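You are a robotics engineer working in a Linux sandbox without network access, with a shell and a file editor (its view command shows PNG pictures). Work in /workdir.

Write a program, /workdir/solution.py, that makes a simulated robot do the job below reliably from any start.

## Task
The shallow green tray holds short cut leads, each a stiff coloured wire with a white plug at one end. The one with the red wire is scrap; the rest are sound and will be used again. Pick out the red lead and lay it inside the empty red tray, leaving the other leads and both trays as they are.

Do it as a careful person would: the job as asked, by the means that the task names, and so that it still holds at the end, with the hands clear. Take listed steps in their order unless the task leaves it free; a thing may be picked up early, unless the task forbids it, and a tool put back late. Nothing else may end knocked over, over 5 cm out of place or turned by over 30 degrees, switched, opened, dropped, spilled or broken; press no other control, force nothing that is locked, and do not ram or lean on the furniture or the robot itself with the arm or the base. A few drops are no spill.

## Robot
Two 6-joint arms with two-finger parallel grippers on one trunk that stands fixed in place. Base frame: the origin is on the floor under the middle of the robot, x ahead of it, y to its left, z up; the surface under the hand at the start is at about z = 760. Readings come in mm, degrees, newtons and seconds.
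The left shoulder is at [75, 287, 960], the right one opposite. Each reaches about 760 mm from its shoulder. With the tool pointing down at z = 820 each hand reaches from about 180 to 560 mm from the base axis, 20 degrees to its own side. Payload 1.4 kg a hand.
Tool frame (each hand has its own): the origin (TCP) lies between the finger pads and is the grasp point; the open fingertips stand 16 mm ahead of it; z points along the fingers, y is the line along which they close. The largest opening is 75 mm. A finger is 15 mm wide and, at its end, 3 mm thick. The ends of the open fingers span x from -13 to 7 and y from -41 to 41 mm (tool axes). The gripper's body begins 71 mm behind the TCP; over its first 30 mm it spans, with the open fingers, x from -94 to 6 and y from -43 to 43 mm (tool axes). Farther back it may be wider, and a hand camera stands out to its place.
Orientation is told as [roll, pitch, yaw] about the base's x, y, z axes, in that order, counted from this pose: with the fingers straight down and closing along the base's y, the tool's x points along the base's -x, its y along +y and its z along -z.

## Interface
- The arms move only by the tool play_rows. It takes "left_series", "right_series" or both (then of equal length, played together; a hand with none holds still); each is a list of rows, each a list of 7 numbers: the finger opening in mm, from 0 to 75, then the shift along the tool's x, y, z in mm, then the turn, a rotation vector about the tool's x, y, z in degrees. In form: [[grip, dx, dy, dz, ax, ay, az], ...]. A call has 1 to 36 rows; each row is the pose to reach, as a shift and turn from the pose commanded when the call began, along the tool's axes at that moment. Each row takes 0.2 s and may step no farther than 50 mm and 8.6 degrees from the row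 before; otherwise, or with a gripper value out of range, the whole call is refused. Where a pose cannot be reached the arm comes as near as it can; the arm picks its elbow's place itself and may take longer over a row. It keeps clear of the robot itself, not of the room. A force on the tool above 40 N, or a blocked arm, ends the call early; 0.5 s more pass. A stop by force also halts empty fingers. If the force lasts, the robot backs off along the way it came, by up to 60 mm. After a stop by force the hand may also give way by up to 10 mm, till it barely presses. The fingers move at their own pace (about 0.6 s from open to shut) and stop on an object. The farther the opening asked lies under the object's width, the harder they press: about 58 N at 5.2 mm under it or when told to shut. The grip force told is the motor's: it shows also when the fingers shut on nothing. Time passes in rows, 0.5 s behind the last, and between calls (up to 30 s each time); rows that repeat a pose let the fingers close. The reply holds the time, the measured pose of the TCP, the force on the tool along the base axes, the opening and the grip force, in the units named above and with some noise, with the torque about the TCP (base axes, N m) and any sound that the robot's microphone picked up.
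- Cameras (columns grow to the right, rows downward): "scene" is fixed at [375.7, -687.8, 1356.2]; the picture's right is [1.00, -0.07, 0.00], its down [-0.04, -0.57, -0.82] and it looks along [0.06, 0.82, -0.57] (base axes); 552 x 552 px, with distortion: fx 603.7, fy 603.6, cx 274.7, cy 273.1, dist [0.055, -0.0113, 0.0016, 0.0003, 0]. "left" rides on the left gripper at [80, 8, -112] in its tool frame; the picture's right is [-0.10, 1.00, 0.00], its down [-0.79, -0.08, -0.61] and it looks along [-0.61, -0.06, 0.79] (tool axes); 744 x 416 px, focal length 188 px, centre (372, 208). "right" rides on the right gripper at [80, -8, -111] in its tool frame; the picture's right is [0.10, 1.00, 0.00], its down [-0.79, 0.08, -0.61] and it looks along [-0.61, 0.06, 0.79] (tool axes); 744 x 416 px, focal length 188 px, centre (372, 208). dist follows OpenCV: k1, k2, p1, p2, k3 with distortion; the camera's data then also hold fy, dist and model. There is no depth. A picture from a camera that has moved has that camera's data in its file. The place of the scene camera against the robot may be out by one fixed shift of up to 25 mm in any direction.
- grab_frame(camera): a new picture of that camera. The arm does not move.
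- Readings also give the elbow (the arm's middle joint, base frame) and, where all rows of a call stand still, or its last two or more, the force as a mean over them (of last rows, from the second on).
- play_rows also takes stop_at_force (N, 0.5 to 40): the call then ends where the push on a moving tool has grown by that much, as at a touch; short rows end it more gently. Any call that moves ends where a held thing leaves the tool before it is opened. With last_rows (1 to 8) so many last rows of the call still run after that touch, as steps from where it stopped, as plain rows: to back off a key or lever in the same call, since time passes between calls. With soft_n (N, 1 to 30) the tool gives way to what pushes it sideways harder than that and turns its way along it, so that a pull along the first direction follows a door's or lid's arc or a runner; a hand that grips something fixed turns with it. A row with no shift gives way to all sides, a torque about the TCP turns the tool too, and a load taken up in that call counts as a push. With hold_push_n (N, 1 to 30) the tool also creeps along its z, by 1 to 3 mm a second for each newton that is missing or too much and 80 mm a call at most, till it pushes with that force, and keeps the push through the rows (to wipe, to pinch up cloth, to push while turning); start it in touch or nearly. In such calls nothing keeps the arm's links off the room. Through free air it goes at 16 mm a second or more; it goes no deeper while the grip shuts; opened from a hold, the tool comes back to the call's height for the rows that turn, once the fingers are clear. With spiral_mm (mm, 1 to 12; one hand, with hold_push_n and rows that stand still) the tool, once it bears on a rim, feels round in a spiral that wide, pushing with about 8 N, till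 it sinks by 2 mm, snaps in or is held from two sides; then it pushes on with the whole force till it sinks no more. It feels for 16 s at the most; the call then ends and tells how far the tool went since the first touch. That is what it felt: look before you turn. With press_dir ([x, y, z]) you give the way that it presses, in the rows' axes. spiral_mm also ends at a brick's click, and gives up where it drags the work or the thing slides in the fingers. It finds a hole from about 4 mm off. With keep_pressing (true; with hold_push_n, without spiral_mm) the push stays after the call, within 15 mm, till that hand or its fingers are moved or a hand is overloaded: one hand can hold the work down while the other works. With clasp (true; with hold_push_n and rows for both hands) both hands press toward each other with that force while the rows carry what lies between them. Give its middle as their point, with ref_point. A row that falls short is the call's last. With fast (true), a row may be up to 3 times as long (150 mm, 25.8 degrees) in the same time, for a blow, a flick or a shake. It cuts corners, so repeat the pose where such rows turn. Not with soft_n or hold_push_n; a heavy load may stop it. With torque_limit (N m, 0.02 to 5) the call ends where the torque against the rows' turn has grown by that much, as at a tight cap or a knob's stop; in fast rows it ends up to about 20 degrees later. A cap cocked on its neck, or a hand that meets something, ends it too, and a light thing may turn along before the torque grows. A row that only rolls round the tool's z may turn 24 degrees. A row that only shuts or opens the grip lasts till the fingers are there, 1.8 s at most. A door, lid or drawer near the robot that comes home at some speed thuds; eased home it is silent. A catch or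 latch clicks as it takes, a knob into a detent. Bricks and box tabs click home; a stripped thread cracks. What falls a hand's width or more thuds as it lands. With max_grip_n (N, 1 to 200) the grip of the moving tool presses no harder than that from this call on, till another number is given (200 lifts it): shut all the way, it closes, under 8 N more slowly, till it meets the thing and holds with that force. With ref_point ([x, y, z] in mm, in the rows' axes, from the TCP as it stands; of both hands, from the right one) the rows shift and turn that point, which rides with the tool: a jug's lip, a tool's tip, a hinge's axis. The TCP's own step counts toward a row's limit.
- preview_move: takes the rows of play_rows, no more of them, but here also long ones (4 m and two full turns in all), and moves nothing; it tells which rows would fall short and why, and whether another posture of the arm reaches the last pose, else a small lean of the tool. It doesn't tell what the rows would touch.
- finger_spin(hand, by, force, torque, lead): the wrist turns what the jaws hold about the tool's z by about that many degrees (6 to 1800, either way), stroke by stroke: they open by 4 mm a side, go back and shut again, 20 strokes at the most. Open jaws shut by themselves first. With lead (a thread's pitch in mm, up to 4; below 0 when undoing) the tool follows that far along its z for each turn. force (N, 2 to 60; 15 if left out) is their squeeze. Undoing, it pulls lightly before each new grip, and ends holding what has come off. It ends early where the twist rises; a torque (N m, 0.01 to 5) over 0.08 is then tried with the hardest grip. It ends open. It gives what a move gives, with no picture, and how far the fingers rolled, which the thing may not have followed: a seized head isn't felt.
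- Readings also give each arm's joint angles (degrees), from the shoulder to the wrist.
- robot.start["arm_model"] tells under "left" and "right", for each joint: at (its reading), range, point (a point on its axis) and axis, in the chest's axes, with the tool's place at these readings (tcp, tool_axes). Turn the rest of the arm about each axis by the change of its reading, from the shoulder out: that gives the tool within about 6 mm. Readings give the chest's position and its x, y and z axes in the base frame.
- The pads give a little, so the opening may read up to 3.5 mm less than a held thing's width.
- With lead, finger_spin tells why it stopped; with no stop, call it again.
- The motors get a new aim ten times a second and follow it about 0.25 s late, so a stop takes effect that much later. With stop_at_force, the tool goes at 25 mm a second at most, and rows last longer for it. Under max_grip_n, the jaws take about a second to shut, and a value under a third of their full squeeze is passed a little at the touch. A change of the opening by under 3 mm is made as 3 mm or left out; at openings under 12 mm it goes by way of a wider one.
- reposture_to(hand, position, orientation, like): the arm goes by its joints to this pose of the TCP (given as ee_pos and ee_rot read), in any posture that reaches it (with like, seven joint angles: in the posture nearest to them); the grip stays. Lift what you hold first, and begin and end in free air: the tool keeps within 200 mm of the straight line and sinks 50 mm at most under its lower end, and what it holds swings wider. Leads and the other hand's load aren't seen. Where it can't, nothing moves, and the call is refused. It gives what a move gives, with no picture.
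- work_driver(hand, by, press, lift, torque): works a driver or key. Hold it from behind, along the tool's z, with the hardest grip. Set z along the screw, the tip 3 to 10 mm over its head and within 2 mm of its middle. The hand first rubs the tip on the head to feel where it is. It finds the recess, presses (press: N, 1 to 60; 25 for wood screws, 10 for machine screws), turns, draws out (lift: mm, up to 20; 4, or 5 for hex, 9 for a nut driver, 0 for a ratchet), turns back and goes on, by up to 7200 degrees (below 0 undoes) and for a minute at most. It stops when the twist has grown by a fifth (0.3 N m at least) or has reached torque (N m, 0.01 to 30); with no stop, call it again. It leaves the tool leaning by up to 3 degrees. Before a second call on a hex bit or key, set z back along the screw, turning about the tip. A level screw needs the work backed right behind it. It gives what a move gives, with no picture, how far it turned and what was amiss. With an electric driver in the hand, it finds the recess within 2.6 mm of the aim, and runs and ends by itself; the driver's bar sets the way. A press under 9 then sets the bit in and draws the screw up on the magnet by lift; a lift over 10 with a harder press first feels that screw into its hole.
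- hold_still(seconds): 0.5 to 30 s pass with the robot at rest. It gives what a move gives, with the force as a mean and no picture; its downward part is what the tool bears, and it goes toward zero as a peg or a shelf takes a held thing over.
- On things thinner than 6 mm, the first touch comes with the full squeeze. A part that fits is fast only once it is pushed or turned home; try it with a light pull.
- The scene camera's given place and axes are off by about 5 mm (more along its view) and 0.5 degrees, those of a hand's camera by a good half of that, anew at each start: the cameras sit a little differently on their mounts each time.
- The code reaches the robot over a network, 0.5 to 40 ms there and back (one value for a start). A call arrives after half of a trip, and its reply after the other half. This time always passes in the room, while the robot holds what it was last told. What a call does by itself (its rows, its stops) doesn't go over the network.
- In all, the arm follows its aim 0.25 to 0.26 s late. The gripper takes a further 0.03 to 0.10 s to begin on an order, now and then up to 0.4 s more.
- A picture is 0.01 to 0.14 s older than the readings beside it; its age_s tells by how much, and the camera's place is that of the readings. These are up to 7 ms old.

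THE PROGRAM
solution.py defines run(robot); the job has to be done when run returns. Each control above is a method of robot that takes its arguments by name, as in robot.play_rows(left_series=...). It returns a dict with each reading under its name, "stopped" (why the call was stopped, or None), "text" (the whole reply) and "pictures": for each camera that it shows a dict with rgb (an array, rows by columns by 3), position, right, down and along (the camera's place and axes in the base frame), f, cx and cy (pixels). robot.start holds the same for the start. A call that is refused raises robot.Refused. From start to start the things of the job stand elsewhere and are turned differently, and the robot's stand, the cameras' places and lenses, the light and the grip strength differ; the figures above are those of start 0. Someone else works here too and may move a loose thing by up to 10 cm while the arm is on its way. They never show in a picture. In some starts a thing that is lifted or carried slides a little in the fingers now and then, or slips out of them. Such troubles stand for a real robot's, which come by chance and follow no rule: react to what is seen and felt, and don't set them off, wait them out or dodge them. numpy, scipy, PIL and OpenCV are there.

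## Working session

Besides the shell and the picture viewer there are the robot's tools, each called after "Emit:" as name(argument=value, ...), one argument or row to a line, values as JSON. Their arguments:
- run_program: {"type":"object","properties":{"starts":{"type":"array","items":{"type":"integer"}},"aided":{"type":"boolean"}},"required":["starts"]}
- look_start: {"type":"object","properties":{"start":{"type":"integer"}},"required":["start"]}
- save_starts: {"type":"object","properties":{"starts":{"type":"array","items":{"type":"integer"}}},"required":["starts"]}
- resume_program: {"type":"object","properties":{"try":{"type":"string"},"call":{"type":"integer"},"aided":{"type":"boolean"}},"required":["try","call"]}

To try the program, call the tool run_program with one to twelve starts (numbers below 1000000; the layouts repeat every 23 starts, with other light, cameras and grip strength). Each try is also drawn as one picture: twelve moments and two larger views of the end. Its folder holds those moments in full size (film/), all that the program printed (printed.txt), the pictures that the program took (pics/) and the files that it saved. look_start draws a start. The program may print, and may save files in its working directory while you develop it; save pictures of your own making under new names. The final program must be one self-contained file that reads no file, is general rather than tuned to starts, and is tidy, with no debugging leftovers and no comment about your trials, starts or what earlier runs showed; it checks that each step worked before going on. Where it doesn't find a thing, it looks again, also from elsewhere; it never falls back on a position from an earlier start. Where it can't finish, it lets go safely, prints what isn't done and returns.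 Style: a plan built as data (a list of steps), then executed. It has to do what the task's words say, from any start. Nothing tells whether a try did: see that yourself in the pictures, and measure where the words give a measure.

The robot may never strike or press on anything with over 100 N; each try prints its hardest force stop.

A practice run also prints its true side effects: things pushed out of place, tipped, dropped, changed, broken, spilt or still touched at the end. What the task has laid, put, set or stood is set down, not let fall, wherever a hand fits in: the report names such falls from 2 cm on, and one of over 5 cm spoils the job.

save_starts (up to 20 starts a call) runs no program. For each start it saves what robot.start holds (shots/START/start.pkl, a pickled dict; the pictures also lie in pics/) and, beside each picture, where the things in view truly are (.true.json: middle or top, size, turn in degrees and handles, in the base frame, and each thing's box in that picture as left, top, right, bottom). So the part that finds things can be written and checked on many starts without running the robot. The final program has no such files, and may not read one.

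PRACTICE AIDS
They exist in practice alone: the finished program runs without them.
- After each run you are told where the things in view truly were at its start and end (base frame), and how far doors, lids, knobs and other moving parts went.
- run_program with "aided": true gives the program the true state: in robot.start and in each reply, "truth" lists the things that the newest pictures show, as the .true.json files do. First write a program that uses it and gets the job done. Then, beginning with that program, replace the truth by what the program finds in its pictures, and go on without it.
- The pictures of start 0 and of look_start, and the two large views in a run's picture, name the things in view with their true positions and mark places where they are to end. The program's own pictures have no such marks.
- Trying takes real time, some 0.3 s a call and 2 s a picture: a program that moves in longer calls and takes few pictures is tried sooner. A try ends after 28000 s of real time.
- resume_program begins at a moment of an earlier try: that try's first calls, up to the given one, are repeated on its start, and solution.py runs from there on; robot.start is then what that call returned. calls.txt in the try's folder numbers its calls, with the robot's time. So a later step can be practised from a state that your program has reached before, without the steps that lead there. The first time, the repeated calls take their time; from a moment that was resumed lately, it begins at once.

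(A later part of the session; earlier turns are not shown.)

View /workdir/runs/014_start100/film.png

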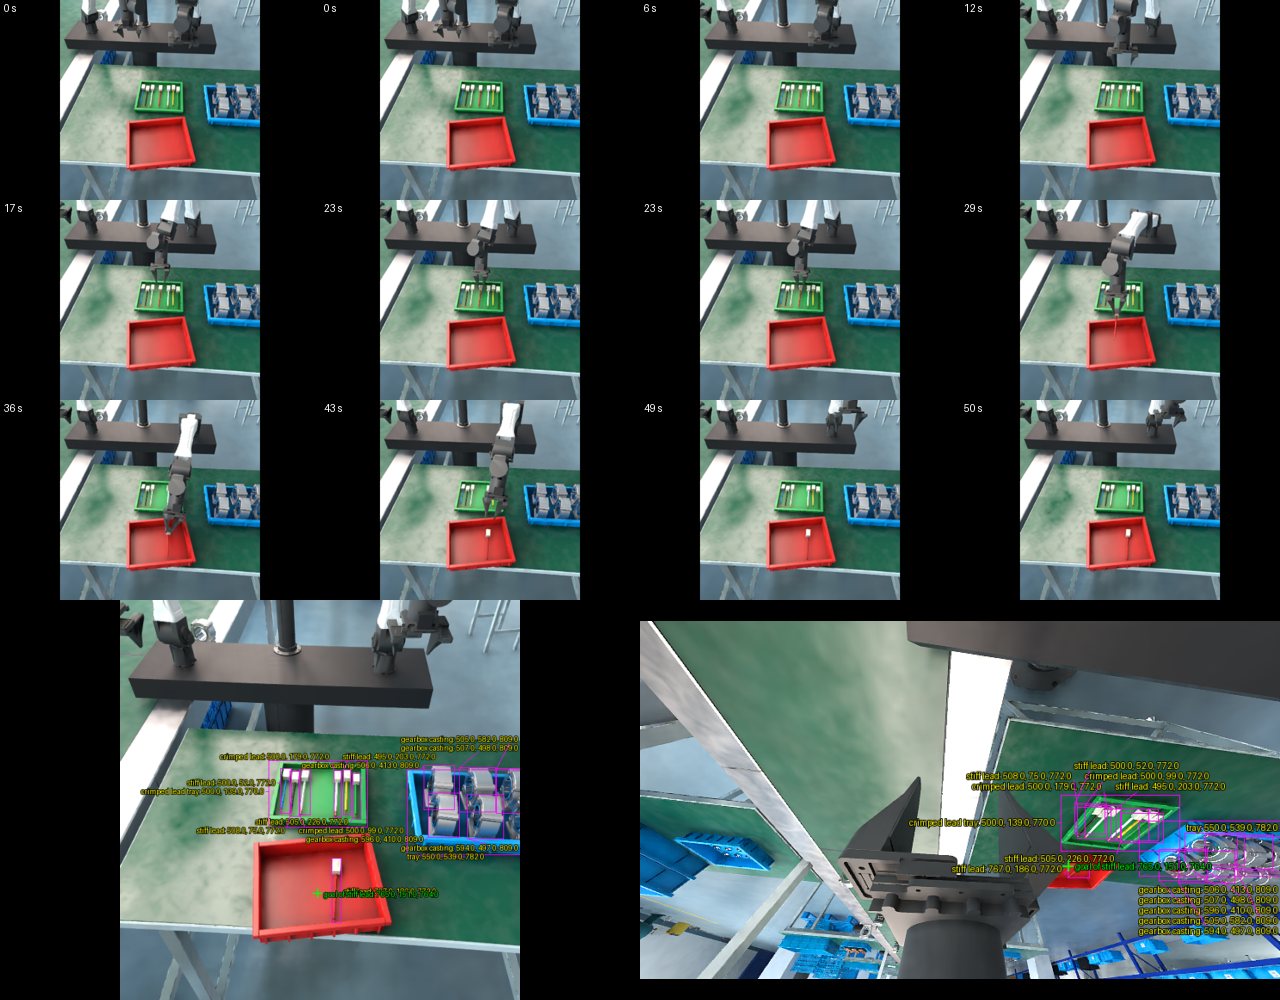

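```bash
cd /workdir && cat runs/014_start100/trace.txt; for s in 98 102 106 93 97 108 94; do echo == $s; grep -E "placing|quality|gap|choose (l|r)|  lead \[" runs/014_start$s/trace.txt | tr '\n' ';' | cut -c1-900; echo; done
```

```text
/workdir/runs/014_start100
-- find the red lead and the red tray 0.0
  scene red tray (array([746., 156.]), 100, 0.66)
  scene green tray (array([482., 142.]), 0, 0.68)
  scene blue tray (array([530., 539.]), 0, 0.52)
  lead quality 1.05
  seen lead (array([427., 142., 772.]), 1)
-- choose an arm and move the other aside 0.0
-- look at the lead from above 5.9
  hand green tray (array([500., 132.]), 178, array([-1.8, -0.8,  2.4]), 0.58)
  lead quality 1.32
  lie [(0, 0, 0.68)]
  lead [446.3 133.7 772. ] -2.1
-- plan the grasp 7.4
  margin 5 [0, 5, 10, 15, 20, 24, 28, 32, 36, 39, 42]
  choose left Grip(tip=(6, 0, -4), width=18.0, opening=33.0, tilt=39)
-- line the fingers up with the lead 7.4
  hand green tray (array([500., 133.]), 179, array([-4.9, -1.4,  2.4]), 0.61)
  lead quality 1.16
  lie [(0, 0, 0.64)]
  lead [446.9 133.8 772. ] -1.1
  miss 2.0 2.3
  hand green tray (array([500., 132.]), 179, array([-4.9, -1.3,  2.3]), 0.59)
  lead quality 1.07
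  lie [(0, 0, 0.62)]
  lead [447.9 133.5 772. ] -1.2
  miss 3.0 0.1
-- take the lead 17.2
  lower [ 0.4  2.5 -1.5] [-1.1, 0.9, 1.6]
  gap 17.2 32.4
-- lift the lead out 23.4
-- carry it over the red tray 25.9
  placing (-28.9, array([708., 181., 774.]), array([  0.,  -4., -10.]))
  ! call 15 left hand out of reach, approached as far as the arm can: row 12 (row 12: the arm is stretched; short by 7.0 mm and 0.0 degrees)
  hand red tray (array([765., 148.]), 99, array([-5.2, -2. ,  2.8]), 0.56)
  placing (-28.4, array([711., 184., 774.]), array([  0.,  -4., -10.]))
  hand red tray (array([766., 148.]), 99, array([-6.5, -1.9,  3.1]), 0.56)
-- set it down 33.0
  lower [ 4.   0.2 17.4] [-9.2, 1.6, 1.1]
  lower [4.3 1.2 3.9] [7.2, -1.0, 1.3]
-- let go 37.8
-- see that it lies in the red tray 41.2
  hand red tray (array([762., 137.]), 98, array([-7.4, -2.5,  2.4]), 0.5)
  lead quality 0.52
  lie [(0, 0, 0.47)]
  lead [711.3 174.6 772. ] -1.6
-- put the lead back in its own place 44.4
-- put the lead back where it lay 44.4
-- get the hand clear 44.4
Done: the red lead lies in the red tray.
== 98
  lead quality 1.03;  lead quality 1.07;  lead [396.6  42.5 772. ] 2.4;  choose left Grip(tip=(6, 0, -4), width=18.0, opening=33.0, tilt=39);  lead quality 1.13;  lead [396.   41.8 772. ] 1.9;  lead quality 0.92;  lead [395.8  41.7 772. ] 1.8;  gap 17.1 32.1;  placing (-29.1, array([671.,  56., 774.]), array([ -8.,  -4., -10.]));  placing (-29.5, array([676.,  59., 774.]), array([ -8.,  -4., -10.]));  lead quality 0.58;  lead [677.8  54.9 772. ] -7.9;

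== 102
  lead quality 0.78;  lead quality 1.33;  lead [402.   48.5 772. ] -3.6;  choose left Grip(tip=(6, 0, -4), width=18.0, opening=33.0, tilt=42);  lead quality 0.93;  lead [400.9  48.3 772. ] -2.6;  lead quality 0.61;  lead [400.2  48.  772. ] -2.3;  gap 17.0 32.6;  placing (-27.5, array([687.,  98., 774.]), array([  0.,  -4., -10.]));  placing (-25.8, array([690., 102., 774.]), array([  0.,  -4., -10.]));  lead quality 0.52;  lead [688.   90.3 772. ] -1.3;

== 106
  lead quality 0.74;  lead quality 1.02;  lead [423.  -12.4 772. ] 0.2;  choose left Grip(tip=(6, 0, -4), width=18.0, opening=33.0, tilt=36);  lead quality 1.01;  lead [421.9 -13.4 772. ] 0.6;  lead quality 0.85;  lead [421.3 -12.7 772. ] 0.5;  lead quality 0.54;  lead [421.9 -13.4 772. ] 0.5;  gap 17.2 32.1;  placing (-21.5, array([644.,  35., 774.]), array([ -8.,  -4., -10.]));  placing (-21.6, array([653.,  44., 774.]), array([ -8.,  -4., -10.]));  lead quality 0.46;  lead [653.8  35.1 772. ] -5.6;

== 93
  lead quality 1.01;  lead quality 1.06;  lead [308.8  47.7 772. ] -2.4;  choose left Grip(tip=(6, 0, -4), width=18.0, opening=33.0, tilt=20);  lead quality 1.0;  lead [308.6  45.9 772. ] -2.2;  lead quality 1.04;  lead [308.7  45.6 772. ] -2.3;  gap 17.2 31.9;  placing (-22.5, array([635.,  14., 775.]), array([ 48.,   0., -30.]));  placing (-22.1, array([639.,  19., 775.]), array([ 48.,   0., -30.]));  lead quality 0.41;  lead [644.5   4.1 772. ] 46.1;

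== 97
  lead quality 1.05;  lead quality 1.45;  lead [257.5  20.4 772. ] -4.2;  choose right Grip(tip=(6, 0, -4), width=18.0, opening=33.0, tilt=15);  lead quality 1.12;  lead [255.6  19.7 772. ] -4.3;  lead quality 1.21;  lead [255.7  20.2 772. ] -4.4;  lead quality 1.11;  lead [256.2  19.8 772. ] -4.1;  gap 17.0 31.7;  placing (-8.4, array([544., -64., 773.]), array([40., -4.,  0.]));  placing (-8.7, array([557., -75., 773.]), array([40., -4.,  0.]));  lead quality 0.42;  lead [565.1 -77.9 772. ] 40.3;

== 108
  lead quality 0.75;  lead quality 1.43;  lead [291.6 -43.7 772. ] -2.3;  choose right Grip(tip=(6, 0, -4), width=18.0, opening=33.0, tilt=15);  lead quality 1.24;  lead [291.8 -43.4 772. ] -2.4;  lead quality 1.26;  lead [291.7 -42.5 772. ] -2.3;  gap 17.1 32.1;  placing (-11.0, array([575., -30., 775.]), array([-32.,   0.,  20.]));  placing (-11.3, array([580., -35., 775.]), array([-40.,   0.,  20.]));  lead quality 0.65;  lead [576.4 -31.8 772. ] -38.8;

== 94
  lead quality 1.04;  lead quality 1.37;  lead [311.6   9.4 772. ] 2.4;  choose right Grip(tip=(6, 0, -4), width=18.0, opening=33.0, tilt=24);  lead quality 1.26;  lead [311.6  12.4 772. ] 2.7;  lead quality 1.18;  lead [310.9  13.3 772. ] 2.8;  gap 17.2 34.7;  placing (-10.7, array([589.,  -7., 775.]), array([-16.,   0.,  20.]));  placing (-10.0, array([595., -20., 775.]), array([-16.,   0.,  20.]));  lead quality 0.61;  lead [594.1 -17.1 772. ] -9.9;
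```

Emit:
run_program(
  starts=[1001,2347,7919,15013,31337,65537,123456,250007,400009,654321,777777,999983],
)

```text
start 1001: the program ran to its end; ended at 54 s after 31 calls; force stops 0; side effects: none; picture: runs/015_start1001/film.png
truly, at the start (base frame, mm): stiff lead middle [450.0, 89.0, 772.0], turned 0.0 degrees; red reject tray top [670.0, 89.0, 764.0], turned 90.0 degrees; stiff lead middle [455.0, 176.0, 772.0], turned 0.0 degrees; stiff lead middle [445.0, 153.0, 772.0], turned 0.0 degrees; stiff lead middle [450.0, 2.0, 772.0], turned 0.0 degrees; crimped lead middle [450.0, 129.0, 772.0], turned 0.0 degrees; gearbox casting middle [456.0, 363.0, 809.0], turned 87.0 degrees; stiff lead middle [458.0, 25.0, 772.0], turned 0.0 degrees; crimped lead middle [450.0, 49.0, 772.0], turned 0.0 degrees; crimped lead tray middle [450.0, 89.0, 770.0], turned 0.0 degrees; gearbox casting middle [457.0, 448.0, 809.0], turned 93.0 degrees; gearbox casting middle [546.0, 360.0, 809.0], turned 84.0 degrees; gearbox casting middle [544.0, 447.0, 809.0], turned 85.0 degrees; gearbox casting middle [455.0, 532.0, 809.0], turned 86.0 degrees; tray middle [500.0, 489.0, 782.0], turned 90.0 degrees; gearbox casting middle [546.0, 531.0, 809.0], turned 90.0 degrees
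truly, at the end (base frame, mm): stiff lead middle [685.0, 115.0, 772.0], turned -31.0 degrees; red reject tray top [670.0, 89.0, 764.0], turned 90.0 degrees; gearbox casting middle [456.0, 363.0, 809.0], turned 87.0 degrees; gearbox casting middle [457.0, 448.0, 809.0], turned 93.0 degrees; stiff lead middle [455.0, 176.0, 772.0], turned 0.0 degrees; stiff lead middle [445.0, 153.0, 772.0], turned 0.0 degrees; gearbox casting middle [455.0, 532.0, 809.0], turned 86.0 degrees; gearbox casting middle [546.0, 360.0, 809.0], turned 84.0 degrees; crimped lead middle [450.0, 129.0, 772.0], turned 0.0 degrees; gearbox casting middle [544.0, 447.0, 809.0], turned 85.0 degrees; tray middle [500.0, 489.0, 782.0], turned 90.0 degrees; gearbox casting middle [457.0, 617.0, 809.0], turned 85.0 degrees; gearbox casting middle [546.0, 531.0, 809.0], turned 90.0 degrees; crimped lead tray middle [450.0, 89.0, 770.0], turned 0.0 degrees; crimped lead middle [450.0, 49.0, 772.0], turned 0.0 degrees; stiff lead middle [458.0, 25.0, 772.0], turned 0.0 degrees
Done: the red lead lies in the red tray.

start 2347: the program ran to its end; ended at 52 s after 34 calls; force stops 0; side effects: none; picture: runs/015_start2347/film.png
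truly, at the start (base frame, mm): stiff lead middle [364.0, 50.0, 772.0], turned 0.0 degrees; red reject tray top [673.0, 66.0, 764.0], turned 48.0 degrees; gearbox casting middle [370.0, 324.0, 809.0], turned 87.0 degrees; stiff lead middle [364.0, -37.0, 772.0], turned 0.0 degrees; stiff lead middle [372.0, -14.0, 772.0], turned 0.0 degrees; stiff lead middle [369.0, 137.0, 772.0], turned 0.0 degrees; crimped lead middle [364.0, 10.0, 772.0], turned 0.0 degrees; stiff lead middle [359.0, 114.0, 772.0], turned 0.0 degrees; gearbox casting middle [460.0, 321.0, 809.0], turned 84.0 degrees; crimped lead middle [364.0, 90.0, 772.0], turned 0.0 degrees; gearbox casting middle [371.0, 409.0, 809.0], turned 93.0 degrees; crimped lead tray middle [364.0, 50.0, 770.0], turned 0.0 degrees; gearbox casting middle [458.0, 408.0, 809.0], turned 85.0 degrees; tray middle [414.0, 450.0, 782.0], turned 90.0 degrees; gearbox casting middle [369.0, 493.0, 809.0], turned 86.0 degrees; gearbox casting middle [460.0, 492.0, 809.0], turned 90.0 degrees
truly, at the end (base frame, mm): stiff lead middle [676.0, 58.0, 772.0], turned 49.0 degrees; red reject tray top [672.0, 67.0, 764.0], turned 48.0 degrees; gearbox casting middle [370.0, 324.0, 809.0], turned 87.0 degrees; gearbox casting middle [371.0, 409.0, 809.0], turned 93.0 degrees; gearbox casting middle [369.0, 493.0, 809.0], turned 86.0 degrees; gearbox casting middle [460.0, 321.0, 809.0], turned 84.0 degrees; gearbox casting middle [458.0, 408.0, 809.0], turned 85.0 degrees; tray middle [414.0, 450.0, 782.0], turned 90.0 degrees; stiff lead middle [369.0, 137.0, 772.0], turned 0.0 degrees; gearbox casting middle [460.0, 492.0, 809.0], turned 90.0 degrees; gearbox casting middle [371.0, 578.0, 809.0], turned 85.0 degrees; stiff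 lead middle [359.0, 114.0, 772.0], turned 0.0 degrees; crimped lead middle [364.0, 90.0, 772.0], turned 0.0 degrees; gearbox casting middle [459.0, 577.0, 809.0], turned 95.0 degrees; stiff lead middle [364.0, -37.0, 772.0], turned 0.0 degrees; crimped lead tray middle [364.0, 50.0, 770.0], turned 0.0 degrees
Done: the red lead lies in the red tray.

start 7919: the program ran to its end; ended at 50 s after 28 calls; force stops 0; side effects: none; picture: runs/015_start7919/film.png
truly, at the start (base frame, mm): stiff lead middle [400.0, 114.0, 772.0], turned 0.0 degrees; red reject tray top [615.0, 96.0, 764.0], turned 91.0 degrees; stiff lead middle [405.0, 201.0, 772.0], turned 0.0 degrees; stiff lead middle [395.0, 178.0, 772.0], turned 0.0 degrees; crimped lead middle [400.0, 154.0, 772.0], turned 0.0 degrees; crimped lead tray middle [400.0, 114.0, 770.0], turned 0.0 degrees; crimped lead middle [400.0, 74.0, 772.0], turned 0.0 degrees; stiff lead middle [408.0, 50.0, 772.0], turned 0.0 degrees; gearbox casting middle [406.0, 388.0, 809.0], turned 87.0 degrees; stiff lead middle [400.0, 27.0, 772.0], turned 0.0 degrees; gearbox casting middle [496.0, 385.0, 809.0], turned 84.0 degrees; gearbox casting middle [407.0, 473.0, 809.0], turned 93.0 degrees; gearbox casting middle [494.0, 472.0, 809.0], turned 85.0 degrees; red reject tray middle [615.0, 96.0, 782.0], turned 91.0 degrees; tray middle [450.0, 514.0, 782.0], turned 90.0 degrees; gearbox casting middle [405.0, 557.0, 809.0], turned 86.0 degrees
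truly, at the end (base frame, mm): stiff lead middle [631.0, 110.0, 772.0], turned -41.0 degrees; red reject tray top [615.0, 96.0, 764.0], turned 91.0 degrees; gearbox casting middle [406.0, 388.0, 809.0], turned 87.0 degrees; gearbox casting middle [407.0, 473.0, 809.0], turned 93.0 degrees; stiff lead middle [405.0, 201.0, 772.0], turned 0.0 degrees; stiff lead middle [395.0, 178.0, 772.0], turned 0.0 degrees; gearbox casting middle [496.0, 385.0, 809.0], turned 84.0 degrees; crimped lead middle [400.0, 154.0, 772.0], turned 0.0 degrees; gearbox casting middle [405.0, 557.0, 809.0], turned 86.0 degrees; gearbox casting middle [494.0, 472.0, 809.0], turned 85.0 degrees; tray middle [450.0, 514.0, 782.0], turned 90.0 degrees; crimped lead tray middle [400.0, 114.0, 770.0], turned 0.0 degrees; crimped lead middle [400.0, 74.0, 772.0], turned 0.0 degrees; gearbox casting middle [496.0, 556.0, 809.0], turned 90.0 degrees; stiff lead middle [408.0, 50.0, 772.0], turned 0.0 degrees; stiff lead middle [400.0, 27.0, 772.0], turned 0.0 degrees
Done: the red lead lies in the red tray.

start 15013: the program ran to its end; ended at 50 s after 29 calls; force stops 0; side effects: none; picture: runs/015_start15013/film.png
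truly, at the start (base frame, mm): stiff lead middle [450.0, 196.0, 772.0], turned 0.0 degrees; red reject tray top [711.0, 212.0, 764.0], turned -77.0 degrees; stiff lead middle [445.0, 260.0, 772.0], turned 0.0 degrees; stiff lead middle [455.0, 283.0, 772.0], turned 0.0 degrees; crimped lead middle [450.0, 236.0, 772.0], turned 0.0 degrees; stiff lead middle [450.0, 109.0, 772.0], turned 0.0 degrees; stiff lead middle [458.0, 132.0, 772.0], turned 0.0 degrees; crimped lead middle [450.0, 156.0, 772.0], turned 0.0 degrees; crimped lead tray middle [450.0, 196.0, 770.0], turned 0.0 degrees; gearbox casting middle [456.0, 470.0, 809.0], turned 87.0 degrees; gearbox casting middle [457.0, 555.0, 809.0], turned 93.0 degrees; gearbox casting middle [546.0, 467.0, 809.0], turned 84.0 degrees; gearbox casting middle [544.0, 554.0, 809.0], turned 85.0 degrees; tray middle [500.0, 596.0, 782.0], turned 90.0 degrees; gearbox casting middle [455.0, 639.0, 809.0], turned 86.0 degrees
truly, at the end (base frame, mm): stiff lead middle [723.0, 234.0, 772.0], turned -24.0 degrees; red reject tray top [711.0, 212.0, 764.0], turned -77.0 degrees; stiff lead middle [455.0, 283.0, 772.0], turned 0.0 degrees; stiff lead middle [445.0, 260.0, 772.0], turned 0.0 degrees; crimped lead middle [450.0, 236.0, 772.0], turned 0.0 degrees; gearbox casting middle [456.0, 470.0, 809.0], turned 87.0 degrees; crimped lead middle [450.0, 156.0, 772.0], turned 0.0 degrees; crimped lead tray middle [450.0, 196.0, 770.0], turned 0.0 degrees; stiff lead middle [458.0, 132.0, 772.0], turned 0.0 degrees; gearbox casting middle [457.0, 555.0, 809.0], turned 93.0 degrees; stiff lead middle [450.0, 109.0, 772.0], turned 0.0 degrees; gearbox casting middle [546.0, 467.0, 809.0], turned 84.0 degrees; gearbox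 casting middle [544.0, 554.0, 809.0], turned 85.0 degrees; gearbox casting middle [455.0, 639.0, 809.0], turned 86.0 degrees; tray middle [500.0, 596.0, 782.0], turned 90.0 degrees
Done: the red lead lies in the red tray.

start 31337: the program ran to its end; ended at 52 s after 29 calls; force stops 0; side effects: none; picture: runs/015_start31337/film.png
truly, at the start (base frame, mm): stiff lead middle [450.0, 71.0, 772.0], turned 0.0 degrees; red reject tray top [705.0, 92.0, 764.0], turned 174.0 degrees; stiff lead middle [455.0, 158.0, 772.0], turned 0.0 degrees; stiff lead middle [445.0, 135.0, 772.0], turned 0.0 degrees; crimped lead middle [450.0, 111.0, 772.0], turned 0.0 degrees; stiff lead middle [450.0, -16.0, 772.0], turned 0.0 degrees; stiff lead middle [458.0, 7.0, 772.0], turned 0.0 degrees; gearbox casting middle [456.0, 345.0, 809.0], turned 87.0 degrees; crimped lead middle [450.0, 31.0, 772.0], turned 0.0 degrees; crimped lead tray middle [450.0, 71.0, 770.0], turned 0.0 degrees; gearbox casting middle [546.0, 342.0, 809.0], turned 84.0 degrees; gearbox casting middle [457.0, 430.0, 809.0], turned 93.0 degrees; gearbox casting middle [544.0, 429.0, 809.0], turned 85.0 degrees; tray middle [500.0, 471.0, 782.0], turned 90.0 degrees; gearbox casting middle [455.0, 514.0, 809.0], turned 86.0 degrees; gearbox casting middle [546.0, 513.0, 809.0], turned 90.0 degrees
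truly, at the end (base frame, mm): stiff lead middle [716.0, 115.0, 772.0], turned -8.0 degrees; red reject tray top [705.0, 92.0, 764.0], turned 174.0 degrees; gearbox casting middle [456.0, 345.0, 809.0], turned 87.0 degrees; gearbox casting middle [457.0, 430.0, 809.0], turned 93.0 degrees; gearbox casting middle [455.0, 514.0, 809.0], turned 86.0 degrees; stiff lead middle [455.0, 158.0, 772.0], turned 0.0 degrees; stiff lead middle [445.0, 135.0, 772.0], turned 0.0 degrees; gearbox casting middle [546.0, 342.0, 809.0], turned 84.0 degrees; tray middle [500.0, 471.0, 782.0], turned 90.0 degrees; gearbox casting middle [544.0, 429.0, 809.0], turned 85.0 degrees; crimped lead middle [450.0, 111.0, 772.0], turned 0.0 degrees; gearbox casting middle [457.0, 599.0, 809.0], turned 85.0 degrees; gearbox casting middle [546.0, 513.0, 809.0], turned 90.0 degrees; crimped lead tray middle [450.0, 71.0, 770.0], turned 0.0 degrees; crimped lead middle [450.0, 31.0, 772.0], turned 0.0 degrees; stiff lead middle [450.0, -16.0, 772.0], turned 0.0 degrees
Done: the red lead lies in the red tray.

start 65537: the program ran to its end; ended at 51 s after 28 calls; force stops 0; side effects: none; picture: runs/015_start65537/film.png
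truly, at the start (base frame, mm): stiff lead middle [457.0, 50.0, 772.0], turned 0.0 degrees; red reject tray top [743.0, 72.0, 764.0], turned 106.0 degrees; stiff lead middle [462.0, 137.0, 772.0], turned 0.0 degrees; stiff lead middle [452.0, 114.0, 772.0], turned 0.0 degrees; gearbox casting middle [463.0, 324.0, 809.0], turned 87.0 degrees; crimped lead middle [457.0, 90.0, 772.0], turned 0.0 degrees; stiff lead middle [457.0, -37.0, 772.0], turned 0.0 degrees; crimped lead tray middle [457.0, 50.0, 770.0], turned 0.0 degrees; gearbox casting middle [464.0, 409.0, 809.0], turned 93.0 degrees; stiff lead middle [465.0, -14.0, 772.0], turned 0.0 degrees; crimped lead middle [457.0, 10.0, 772.0], turned 0.0 degrees; gearbox casting middle [553.0, 321.0, 809.0], turned 84.0 degrees; gearbox casting middle [551.0, 408.0, 809.0], turned 85.0 degrees; gearbox casting middle [462.0, 493.0, 809.0], turned 86.0 degrees; tray middle [507.0, 450.0, 782.0], turned 90.0 degrees; gearbox casting middle [553.0, 492.0, 809.0], turned 90.0 degrees
truly, at the end (base frame, mm): stiff lead middle [744.0, 103.0, 772.0], turned 3.0 degrees; red reject tray top [743.0, 72.0, 764.0], turned 106.0 degrees; gearbox casting middle [463.0, 324.0, 809.0], turned 87.0 degrees; gearbox casting middle [464.0, 409.0, 809.0], turned 93.0 degrees; gearbox casting middle [462.0, 493.0, 809.0], turned 86.0 degrees; stiff lead middle [462.0, 137.0, 772.0], turned 0.0 degrees; gearbox casting middle [553.0, 321.0, 809.0], turned 84.0 degrees; tray middle [507.0, 450.0, 782.0], turned 90.0 degrees; gearbox casting middle [551.0, 408.0, 809.0], turned 85.0 degrees; stiff lead middle [452.0, 114.0, 772.0], turned 0.0 degrees; gearbox casting middle [464.0, 578.0, 809.0], turned 85.0 degrees; crimped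 lead middle [457.0, 90.0, 772.0], turned 0.0 degrees; gearbox casting middle [553.0, 492.0, 809.0], turned 90.0 degrees; stiff lead middle [457.0, -37.0, 772.0], turned 0.0 degrees; crimped lead tray middle [457.0, 50.0, 770.0], turned 0.0 degrees; gearbox casting middle [552.0, 577.0, 809.0], turned 95.0 degrees
Done: the red lead lies in the red tray.

start 123456: the program ran to its end; ended at 49 s after 29 calls; force stops 0; side effects: none; picture: runs/015_start123456/film.png
truly, at the start (base frame, mm): stiff lead middle [450.0, 120.0, 772.0], turned 0.0 degrees; red reject tray top [706.0, 128.0, 764.0], turned -176.0 degrees; stiff lead middle [445.0, 184.0, 772.0], turned 0.0 degrees; stiff lead middle [455.0, 207.0, 772.0], turned 0.0 degrees; crimped lead middle [450.0, 160.0, 772.0], turned 0.0 degrees; stiff lead middle [450.0, 33.0, 772.0], turned 0.0 degrees; stiff lead middle [458.0, 56.0, 772.0], turned 0.0 degrees; gearbox casting middle [456.0, 394.0, 809.0], turned 87.0 degrees; crimped lead tray middle [450.0, 120.0, 770.0], turned 0.0 degrees; crimped lead middle [450.0, 80.0, 772.0], turned 0.0 degrees; gearbox casting middle [546.0, 391.0, 809.0], turned 84.0 degrees; gearbox casting middle [457.0, 479.0, 809.0], turned 93.0 degrees; gearbox casting middle [544.0, 478.0, 809.0], turned 85.0 degrees; tray middle [500.0, 520.0, 782.0], turned 90.0 degrees; gearbox casting middle [455.0, 563.0, 809.0], turned 86.0 degrees; gearbox casting middle [546.0, 562.0, 809.0], turned 90.0 degrees
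truly, at the end (base frame, mm): stiff lead middle [714.0, 117.0, 772.0], turned -9.0 degrees; red reject tray top [706.0, 128.0, 764.0], turned -176.0 degrees; gearbox casting middle [456.0, 394.0, 809.0], turned 87.0 degrees; stiff lead middle [455.0, 207.0, 772.0], turned 0.0 degrees; gearbox casting middle [457.0, 479.0, 809.0], turned 93.0 degrees; stiff lead middle [445.0, 184.0, 772.0], turned 0.0 degrees; crimped lead middle [450.0, 160.0, 772.0], turned 0.0 degrees; gearbox casting middle [546.0, 391.0, 809.0], turned 84.0 degrees; gearbox casting middle [455.0, 563.0, 809.0], turned 86.0 degrees; gearbox casting middle [544.0, 478.0, 809.0], turned 85.0 degrees; crimped lead tray middle [450.0, 120.0, 770.0], turned 0.0 degrees; tray middle [500.0, 520.0, 782.0], turned 90.0 degrees; crimped lead middle [450.0, 80.0, 772.0], turned 0.0 degrees; stiff lead middle [458.0, 56.0, 772.0], turned 0.0 degrees; gearbox casting middle [546.0, 562.0, 809.0], turned 90.0 degrees; stiff lead middle [450.0, 33.0, 772.0], turned 0.0 degrees
Done: the red lead lies in the red tray.

start 250007: the program ran to its end; ended at 53 s after 32 calls; force stops 0; side effects: none; picture: runs/015_start250007/film.png
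truly, at the start (base frame, mm): stiff lead middle [400.0, -16.0, 772.0], turned 0.0 degrees; red reject tray top [648.0, -59.0, 764.0], turned -97.0 degrees; stiff lead middle [400.0, -103.0, 772.0], turned 0.0 degrees; stiff lead middle [395.0, 48.0, 772.0], turned 0.0 degrees; stiff lead middle [405.0, 71.0, 772.0], turned 0.0 degrees; crimped lead middle [400.0, 24.0, 772.0], turned 0.0 degrees; stiff lead middle [408.0, -80.0, 772.0], turned 0.0 degrees; crimped lead middle [400.0, -56.0, 772.0], turned 0.0 degrees; crimped lead tray middle [400.0, -16.0, 770.0], turned 0.0 degrees; gearbox casting middle [406.0, 258.0, 809.0], turned 87.0 degrees; gearbox casting middle [496.0, 255.0, 809.0], turned 84.0 degrees; gearbox casting middle [407.0, 343.0, 809.0], turned 93.0 degrees; gearbox casting middle [494.0, 342.0, 809.0], turned 85.0 degrees; red reject tray middle [648.0, -59.0, 782.0], turned -97.0 degrees; tray middle [450.0, 384.0, 782.0], turned 90.0 degrees; gearbox casting middle [405.0, 427.0, 809.0], turned 86.0 degrees
truly, at the end (base frame, mm): stiff lead middle [668.0, -63.0, 772.0], turned 45.0 degrees; red reject tray top [648.0, -59.0, 764.0], turned -97.0 degrees; gearbox casting middle [407.0, 343.0, 809.0], turned 93.0 degrees; gearbox casting middle [405.0, 427.0, 809.0], turned 86.0 degrees; gearbox casting middle [406.0, 258.0, 809.0], turned 87.0 degrees; tray middle [450.0, 384.0, 782.0], turned 90.0 degrees; gearbox casting middle [407.0, 512.0, 809.0], turned 85.0 degrees; gearbox casting middle [494.0, 342.0, 809.0], turned 85.0 degrees; gearbox casting middle [496.0, 426.0, 809.0], turned 90.0 degrees; gearbox casting middle [496.0, 255.0, 809.0], turned 84.0 degrees; gearbox casting middle [495.0, 511.0, 809.0], turned 95.0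 degrees; stiff lead middle [400.0, -103.0, 772.0], turned 0.0 degrees; stiff lead middle [408.0, -80.0, 772.0], turned 0.0 degrees; stiff lead middle [405.0, 71.0, 772.0], turned 0.0 degrees; crimped lead middle [400.0, -56.0, 772.0], turned 0.0 degrees; stiff lead middle [395.0, 48.0, 772.0], turned 0.0 degrees
Done: the red lead lies in the red tray.

start 400009: the program ran to its end; ended at 50 s after 35 calls; force stops 0; side effects: none; picture: runs/015_start400009/film.png
truly, at the start (base frame, mm): stiff lead middle [349.0, -50.0, 772.0], turned 0.0 degrees; red reject tray top [613.0, -74.0, 764.0], turned -57.0 degrees; stiff lead middle [349.0, -137.0, 772.0], turned 0.0 degrees; stiff lead middle [357.0, -114.0, 772.0], turned 0.0 degrees; crimped lead middle [349.0, -90.0, 772.0], turned 0.0 degrees; crimped lead tray middle [349.0, -50.0, 770.0], turned 0.0 degrees; stiff lead middle [354.0, 37.0, 772.0], turned 0.0 degrees; stiff lead middle [344.0, 14.0, 772.0], turned 0.0 degrees; crimped lead middle [349.0, -10.0, 772.0], turned 0.0 degrees; gearbox casting middle [355.0, 224.0, 809.0], turned 87.0 degrees; gearbox casting middle [445.0, 221.0, 809.0], turned 84.0 degrees; gearbox casting middle [356.0, 309.0, 809.0], turned 93.0 degrees; gearbox casting middle [443.0, 308.0, 809.0], turned 85.0 degrees; tray middle [399.0, 350.0, 782.0], turned 90.0 degrees; gearbox casting middle [354.0, 393.0, 809.0], turned 86.0 degrees; red reject tray middle [613.0, -74.0, 782.0], turned -57.0 degrees
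truly, at the end (base frame, mm): stiff lead middle [629.0, -70.0, 772.0], turned -35.0 degrees; red reject tray top [613.0, -74.0, 764.0], turned -57.0 degrees; gearbox casting middle [356.0, 309.0, 809.0], turned 93.0 degrees; gearbox casting middle [354.0, 393.0, 809.0], turned 86.0 degrees; gearbox casting middle [355.0, 224.0, 809.0], turned 87.0 degrees; gearbox casting middle [356.0, 478.0, 809.0], turned 85.0 degrees; tray middle [399.0, 350.0, 782.0], turned 90.0 degrees; gearbox casting middle [443.0, 308.0, 809.0], turned 85.0 degrees; gearbox casting middle [445.0, 392.0, 809.0], turned 90.0 degrees; gearbox casting middle [445.0, 221.0, 809.0], turned 84.0 degrees; gearbox casting middle [444.0, 477.0, 809.0], turned 95.0 degrees; stiff lead middle [349.0, -137.0, 772.0], turned 0.0 degrees; stiff lead middle [357.0, -114.0, 772.0], turned 0.0 degrees; crimped lead middle [349.0, -90.0, 772.0], turned 0.0 degrees; stiff lead middle [354.0, 37.0, 772.0], turned 0.0 degrees; crimped lead tray middle [349.0, -50.0, 770.0], turned 0.0 degrees
Done: the red lead lies in the red tray.

start 654321: the program ran to its end; ended at 51 s after 30 calls; force stops 0; side effects: none; picture: runs/015_start654321/film.png
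truly, at the start (base frame, mm): stiff lead middle [450.0, 196.0, 772.0], turned 0.0 degrees; red reject tray top [711.0, 212.0, 764.0], turned -77.0 degrees; stiff lead middle [450.0, 109.0, 772.0], turned 0.0 degrees; stiff lead middle [458.0, 132.0, 772.0], turned 0.0 degrees; stiff lead middle [445.0, 260.0, 772.0], turned 0.0 degrees; stiff lead middle [455.0, 283.0, 772.0], turned 0.0 degrees; crimped lead middle [450.0, 236.0, 772.0], turned 0.0 degrees; crimped lead middle [450.0, 156.0, 772.0], turned 0.0 degrees; crimped lead tray middle [450.0, 196.0, 770.0], turned 0.0 degrees; gearbox casting middle [456.0, 470.0, 809.0], turned 87.0 degrees; gearbox casting middle [546.0, 467.0, 809.0], turned 84.0 degrees; gearbox casting middle [457.0, 555.0, 809.0], turned 93.0 degrees; gearbox casting middle [544.0, 554.0, 809.0], turned 85.0 degrees
truly, at the end (base frame, mm): stiff lead middle [723.0, 234.0, 772.0], turned -25.0 degrees; red reject tray top [711.0, 212.0, 764.0], turned -77.0 degrees; stiff lead middle [455.0, 283.0, 772.0], turned 0.0 degrees; stiff lead middle [445.0, 260.0, 772.0], turned 0.0 degrees; crimped lead middle [450.0, 236.0, 772.0], turned 0.0 degrees; gearbox casting middle [456.0, 470.0, 809.0], turned 87.0 degrees; crimped lead middle [450.0, 156.0, 772.0], turned 0.0 degrees; crimped lead tray middle [450.0, 196.0, 770.0], turned 0.0 degrees; stiff lead middle [458.0, 132.0, 772.0], turned 0.0 degrees; gearbox casting middle [457.0, 555.0, 809.0], turned 93.0 degrees; stiff lead middle [450.0, 109.0, 772.0], turned 0.0 degrees; gearbox casting middle [546.0, 467.0, 809.0], turned 84.0 degrees; gearbox casting middle [544.0, 554.0, 809.0], turned 85.0 degrees; gearbox casting middle [455.0, 639.0, 809.0], turned 86.0 degrees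; tray middle [500.0, 596.0, 782.0], turned 90.0 degrees
Done: the red lead lies in the red tray.

start 777777: the program ran to its end; ended at 53 s after 31 calls; force stops 0; side effects: none; picture: runs/015_start777777/film.png
truly, at the start (base frame, mm): stiff lead middle [450.0, 82.0, 772.0], turned 0.0 degrees; red reject tray top [666.0, 104.0, 764.0], turned 90.0 degrees; stiff lead middle [455.0, 169.0, 772.0], turned 0.0 degrees; stiff lead middle [445.0, 146.0, 772.0], turned 0.0 degrees; crimped lead middle [450.0, 122.0, 772.0], turned 0.0 degrees; crimped lead tray middle [450.0, 82.0, 770.0], turned 0.0 degrees; crimped lead middle [450.0, 42.0, 772.0], turned 0.0 degrees; gearbox casting middle [456.0, 356.0, 809.0], turned 87.0 degrees; stiff lead middle [458.0, 18.0, 772.0], turned 0.0 degrees; stiff lead middle [450.0, -5.0, 772.0], turned 0.0 degrees; gearbox casting middle [546.0, 353.0, 809.0], turned 84.0 degrees; gearbox casting middle [457.0, 441.0, 809.0], turned 93.0 degrees; gearbox casting middle [544.0, 440.0, 809.0], turned 85.0 degrees; red reject tray middle [666.0, 104.0, 782.0], turned 90.0 degrees; tray middle [500.0, 482.0, 782.0], turned 90.0 degrees; gearbox casting middle [455.0, 525.0, 809.0], turned 86.0 degrees
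truly, at the end (base frame, mm): stiff lead middle [686.0, 126.0, 772.0], turned -46.0 degrees; red reject tray top [666.0, 104.0, 764.0], turned 90.0 degrees; gearbox casting middle [456.0, 356.0, 809.0], turned 87.0 degrees; gearbox casting middle [457.0, 441.0, 809.0], turned 93.0 degrees; stiff lead middle [455.0, 169.0, 772.0], turned 0.0 degrees; gearbox casting middle [455.0, 525.0, 809.0], turned 86.0 degrees; stiff lead middle [445.0, 146.0, 772.0], turned 0.0 degrees; gearbox casting middle [546.0, 353.0, 809.0], turned 84.0 degrees; crimped lead middle [450.0, 122.0, 772.0], turned 0.0 degrees; gearbox casting middle [544.0, 440.0, 809.0], turned 85.0 degrees; tray middle [500.0, 482.0, 782.0], turned 90.0 degrees; gearbox casting middle [546.0, 524.0, 809.0], turned 90.0 degrees; crimped lead tray middle [450.0, 82.0, 770.0], turned 0.0 degrees; crimped lead middle [450.0, 42.0, 772.0], turned 0.0 degrees; stiff lead middle [458.0, 18.0, 772.0], turned 0.0 degrees; stiff lead middle [450.0, -5.0, 772.0], turned 0.0 degrees
Done: the red lead lies in the red tray.

start 999983: the program ran to its end; ended at 53 s after 30 calls; force stops 0; side effects: none; picture: runs/015_start999983/film.png
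truly, at the start (base frame, mm): stiff lead middle [450.0, 89.0, 772.0], turned 0.0 degrees; red reject tray top [670.0, 89.0, 764.0], turned 90.0 degrees; gearbox casting middle [456.0, 363.0, 809.0], turned 87.0 degrees; stiff lead middle [455.0, 176.0, 772.0], turned 0.0 degrees; stiff lead middle [445.0, 153.0, 772.0], turned 0.0 degrees; crimped lead middle [450.0, 129.0, 772.0], turned 0.0 degrees; stiff lead middle [450.0, 2.0, 772.0], turned 0.0 degrees; stiff lead middle [458.0, 25.0, 772.0], turned 0.0 degrees; crimped lead middle [450.0, 49.0, 772.0], turned 0.0 degrees; gearbox casting middle [546.0, 360.0, 809.0], turned 84.0 degrees; gearbox casting middle [457.0, 448.0, 809.0], turned 93.0 degrees; crimped lead tray middle [450.0, 89.0, 770.0], turned 0.0 degrees; gearbox casting middle [544.0, 447.0, 809.0], turned 85.0 degrees; tray middle [500.0, 489.0, 782.0], turned 90.0 degrees; gearbox casting middle [455.0, 532.0, 809.0], turned 86.0 degrees; gearbox casting middle [546.0, 531.0, 809.0], turned 90.0 degrees
truly, at the end (base frame, mm): stiff lead middle [685.0, 115.0, 772.0], turned -31.0 degrees; red reject tray top [670.0, 89.0, 764.0], turned 90.0 degrees; gearbox casting middle [456.0, 363.0, 809.0], turned 87.0 degrees; gearbox casting middle [457.0, 448.0, 809.0], turned 93.0 degrees; stiff lead middle [455.0, 176.0, 772.0], turned 0.0 degrees; stiff lead middle [445.0, 153.0, 772.0], turned 0.0 degrees; gearbox casting middle [455.0, 532.0, 809.0], turned 86.0 degrees; gearbox casting middle [546.0, 360.0, 809.0], turned 84.0 degrees; crimped lead middle [450.0, 129.0, 772.0], turned 0.0 degrees; gearbox casting middle [544.0, 447.0, 809.0], turned 85.0 degrees; tray middle [500.0, 489.0, 782.0], turned 90.0 degrees; gearbox casting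 middle [457.0, 617.0, 809.0], turned 85.0 degrees; crimped lead tray middle [450.0, 89.0, 770.0], turned 0.0 degrees; gearbox casting middle [546.0, 531.0, 809.0], turned 90.0 degrees; crimped lead middle [450.0, 49.0, 772.0], turned 0.0 degrees; stiff lead middle [458.0, 25.0, 772.0], turned 0.0 degrees
Done: the red lead lies in the red tray.
```

```bash
cd /workdir && grep -n -E "choose (l|r)|miss|Could|! |  lead \[|margin" runs/013_start75/trace.txt | cut -c1-220 | sed -n 1,110p
```

```text
13:  lead [393.7  42.9 772. ] 2.0
15:  margin 5 [0, 5, 10, 15, 20, 24, 28, 32, 36, 39, 42]
16:  choose left Grip(tip=(6, 0, -4), width=18.0, opening=33.0, tilt=39)
21:  lead [393.   42.5 772. ] 1.5
22:  miss 1.9 -1.6
26:  lead [395.2  43.4 772. ] 1.5
27:  miss 0.7 -3.6
31:  lead [393.2  43.6 772. ] 2.0
32:  miss 0.5 -1.8
38:  ! drop at 145 [[571.0, 50.0, 793.0], -9.0, 90]
39:Could not carry it over the red tray: HOME.
54:  lead [518.1  58.2 782. ] -10.8
56:  margin 5 [15, 20, 24, 28, 32, 36, 39, 42]
57:  choose left Grip(tip=(6, 0, -4), width=18.0, opening=33.0, tilt=42)
62:  lead [517.9  55.2 780.2] -11.7
63:  miss -2.4 -0.4
67:  lead [511.3  57.1 782. ] -12.8
68:  miss 9.3 -2.3
72:  lead [512.   55.5 780.8] -10.5
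73:  miss -0.6 1.1
79:  ! recovered after 1 attempts (6, 0, -4) 42
80:Could not carry it over the red tray: HOME.
97:  lead [411.8  47.9 772. ] -7.0
99:  margin 5 [0, 5, 10, 15, 20, 24, 28, 32, 36, 39, 42]
100:  choose left Grip(tip=(6, 0, -4), width=18.0, opening=33.0, tilt=39)
105:  lead [412.8  46.3 772. ] -7.2
106:  miss -0.3 -1.0
110:  lead [414.1  46.5 772. ] -7.3
111:  miss 1.2 -3.3
115:  lead [415.1  46.  772. ] -5.9
116:  miss -1.6 -0.2
122:  ! drop at 175 [[558.0, 19.0, 778.0], 40.0, 179]
123:Could not carry it over the red tray: HOME.
138:  lead [508.4 -16.9 788. ] 38.1
140:  margin 5 [42]
141:  choose left Grip(tip=(6, 0, -4), width=18.0, opening=33.0, tilt=42)
146:  lead [521.1 -16.7 774.7] 43.1
147:  miss -15.3 11.9
151:  lead [524.8 -13.5 774.7] 44.0
152:  miss -27.6 24.8
156:  lead [524.3 -11.5 775.2] 43.5
157:  miss -26.1 21.9
161:  lead [521.9 -14.7 775.2] 42.7
162:  miss -12.9 12.1
166:  lead [525.5 -10.4 775.2] 43.5
167:  miss -19.3 12.5
171:  lead [522.9 -13.8 774.7] 43.6
172:  miss -12.7 18.0
176:  lead [521.7 -16.  774.7] 43.1
177:  miss -13.9 24.1
181:  lead [520.1 -16.1 775.2] 43.3
182:  miss -21.0 17.5
183:Could not line the fingers up with the lead: the fingers would not line up with the lead.
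198:  lead [508.6 -16.6 788. ] 38.2
200:  margin 5 [39, 42]
201:  choose left Grip(tip=(6, 0, -4), width=18.0, opening=33.0, tilt=39)
206:  lead [521.  -17.4 775.2] 43.4
207:  miss -17.3 14.5
211:  lead [519.6 -17.3 775.2] 42.9
212:  miss -23.1 18.8
216:  lead [520.4 -16.9 775.2] 43.4
217:  miss -22.6 21.5
221:  lead [521.3 -15.9 775.2] 43.4
222:  miss -21.4 18.8
226:  lead [521.2 -13.9 774.7] 43.5
227:  miss -22.5 21.0
231:  lead [522.2 -14.  774.7] 43.8
232:  miss -18.6 20.8
236:  lead [521.8 -15.  775.2] 43.3
237:  miss -17.7 17.9
241:  lead [520.2 -16.3 775.2] 43.2
242:  miss -17.7 21.7
243:Could not line the fingers up with the lead: the fingers would not line up with the lead.
258:  lead [507.9 -16.6 788. ] 38.0
260:  margin 5 [39, 42]
261:  choose left Grip(tip=(6, 0, -4), width=18.0, opening=33.0, tilt=39)
266:  lead [520.8 -16.9 775.2] 43.6
267:  miss -16.3 13.8
271:  lead [520.9 -15.7 774.7] 43.2
272:  miss -24.9 21.9
276:  lead [521.3 -13.9 775.2] 43.4
277:  miss -23.8 18.4
281:  lead [522.1 -14.1 775.2] 43.8
282:  miss -16.6 20.4
286:  lead [519.9 -16.5 775.2] 43.1
287:  miss -17.6 21.8
291:  lead [519.9 -17.2 775.2] 43.0
292:  miss -19.4 15.6
296:  lead [520.5 -16.5 774.7] 43.5
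297:  miss -22.8 20.0
301:  lead [520.9 -16.  774.7] 43.1
302:  miss -23.9 22.4
303:Could not line the fingers up with the lead: the fingers would not line up with the lead.
318:  lead [517.4 -18.1 775.2] 49.1
320:Could not plan the grasp: the lead is out of the left arm's reach.
335:  lead [518.6 -17.7 775.2] 47.9
337:  margin 5 [39, 42]
338:  choose right Grip(tip=(-3, 0, -4), width=18.0, opening=33.0, tilt=42)
343:  lead [525.5 -10.9 775.2] 40.4
344:  miss -9.4 1.2
348:  lead [519.1 -15.3 774.7] 42.2
349:  miss 9.7 -3.4
353:  lead [526.9  -5.7 775.2] 41.1
354:  miss -10.9 -2.3
358:  lead [526.7  -7.8 774.7] 41.7
359:  miss -3.3 3.8
363:  lead [518.7 -16.7 775.2] 42.1
364:  miss 14.6 2.4
368:  lead [526.   -5.5 793.2] 39.1
369:  miss -14.4 -3.0
```

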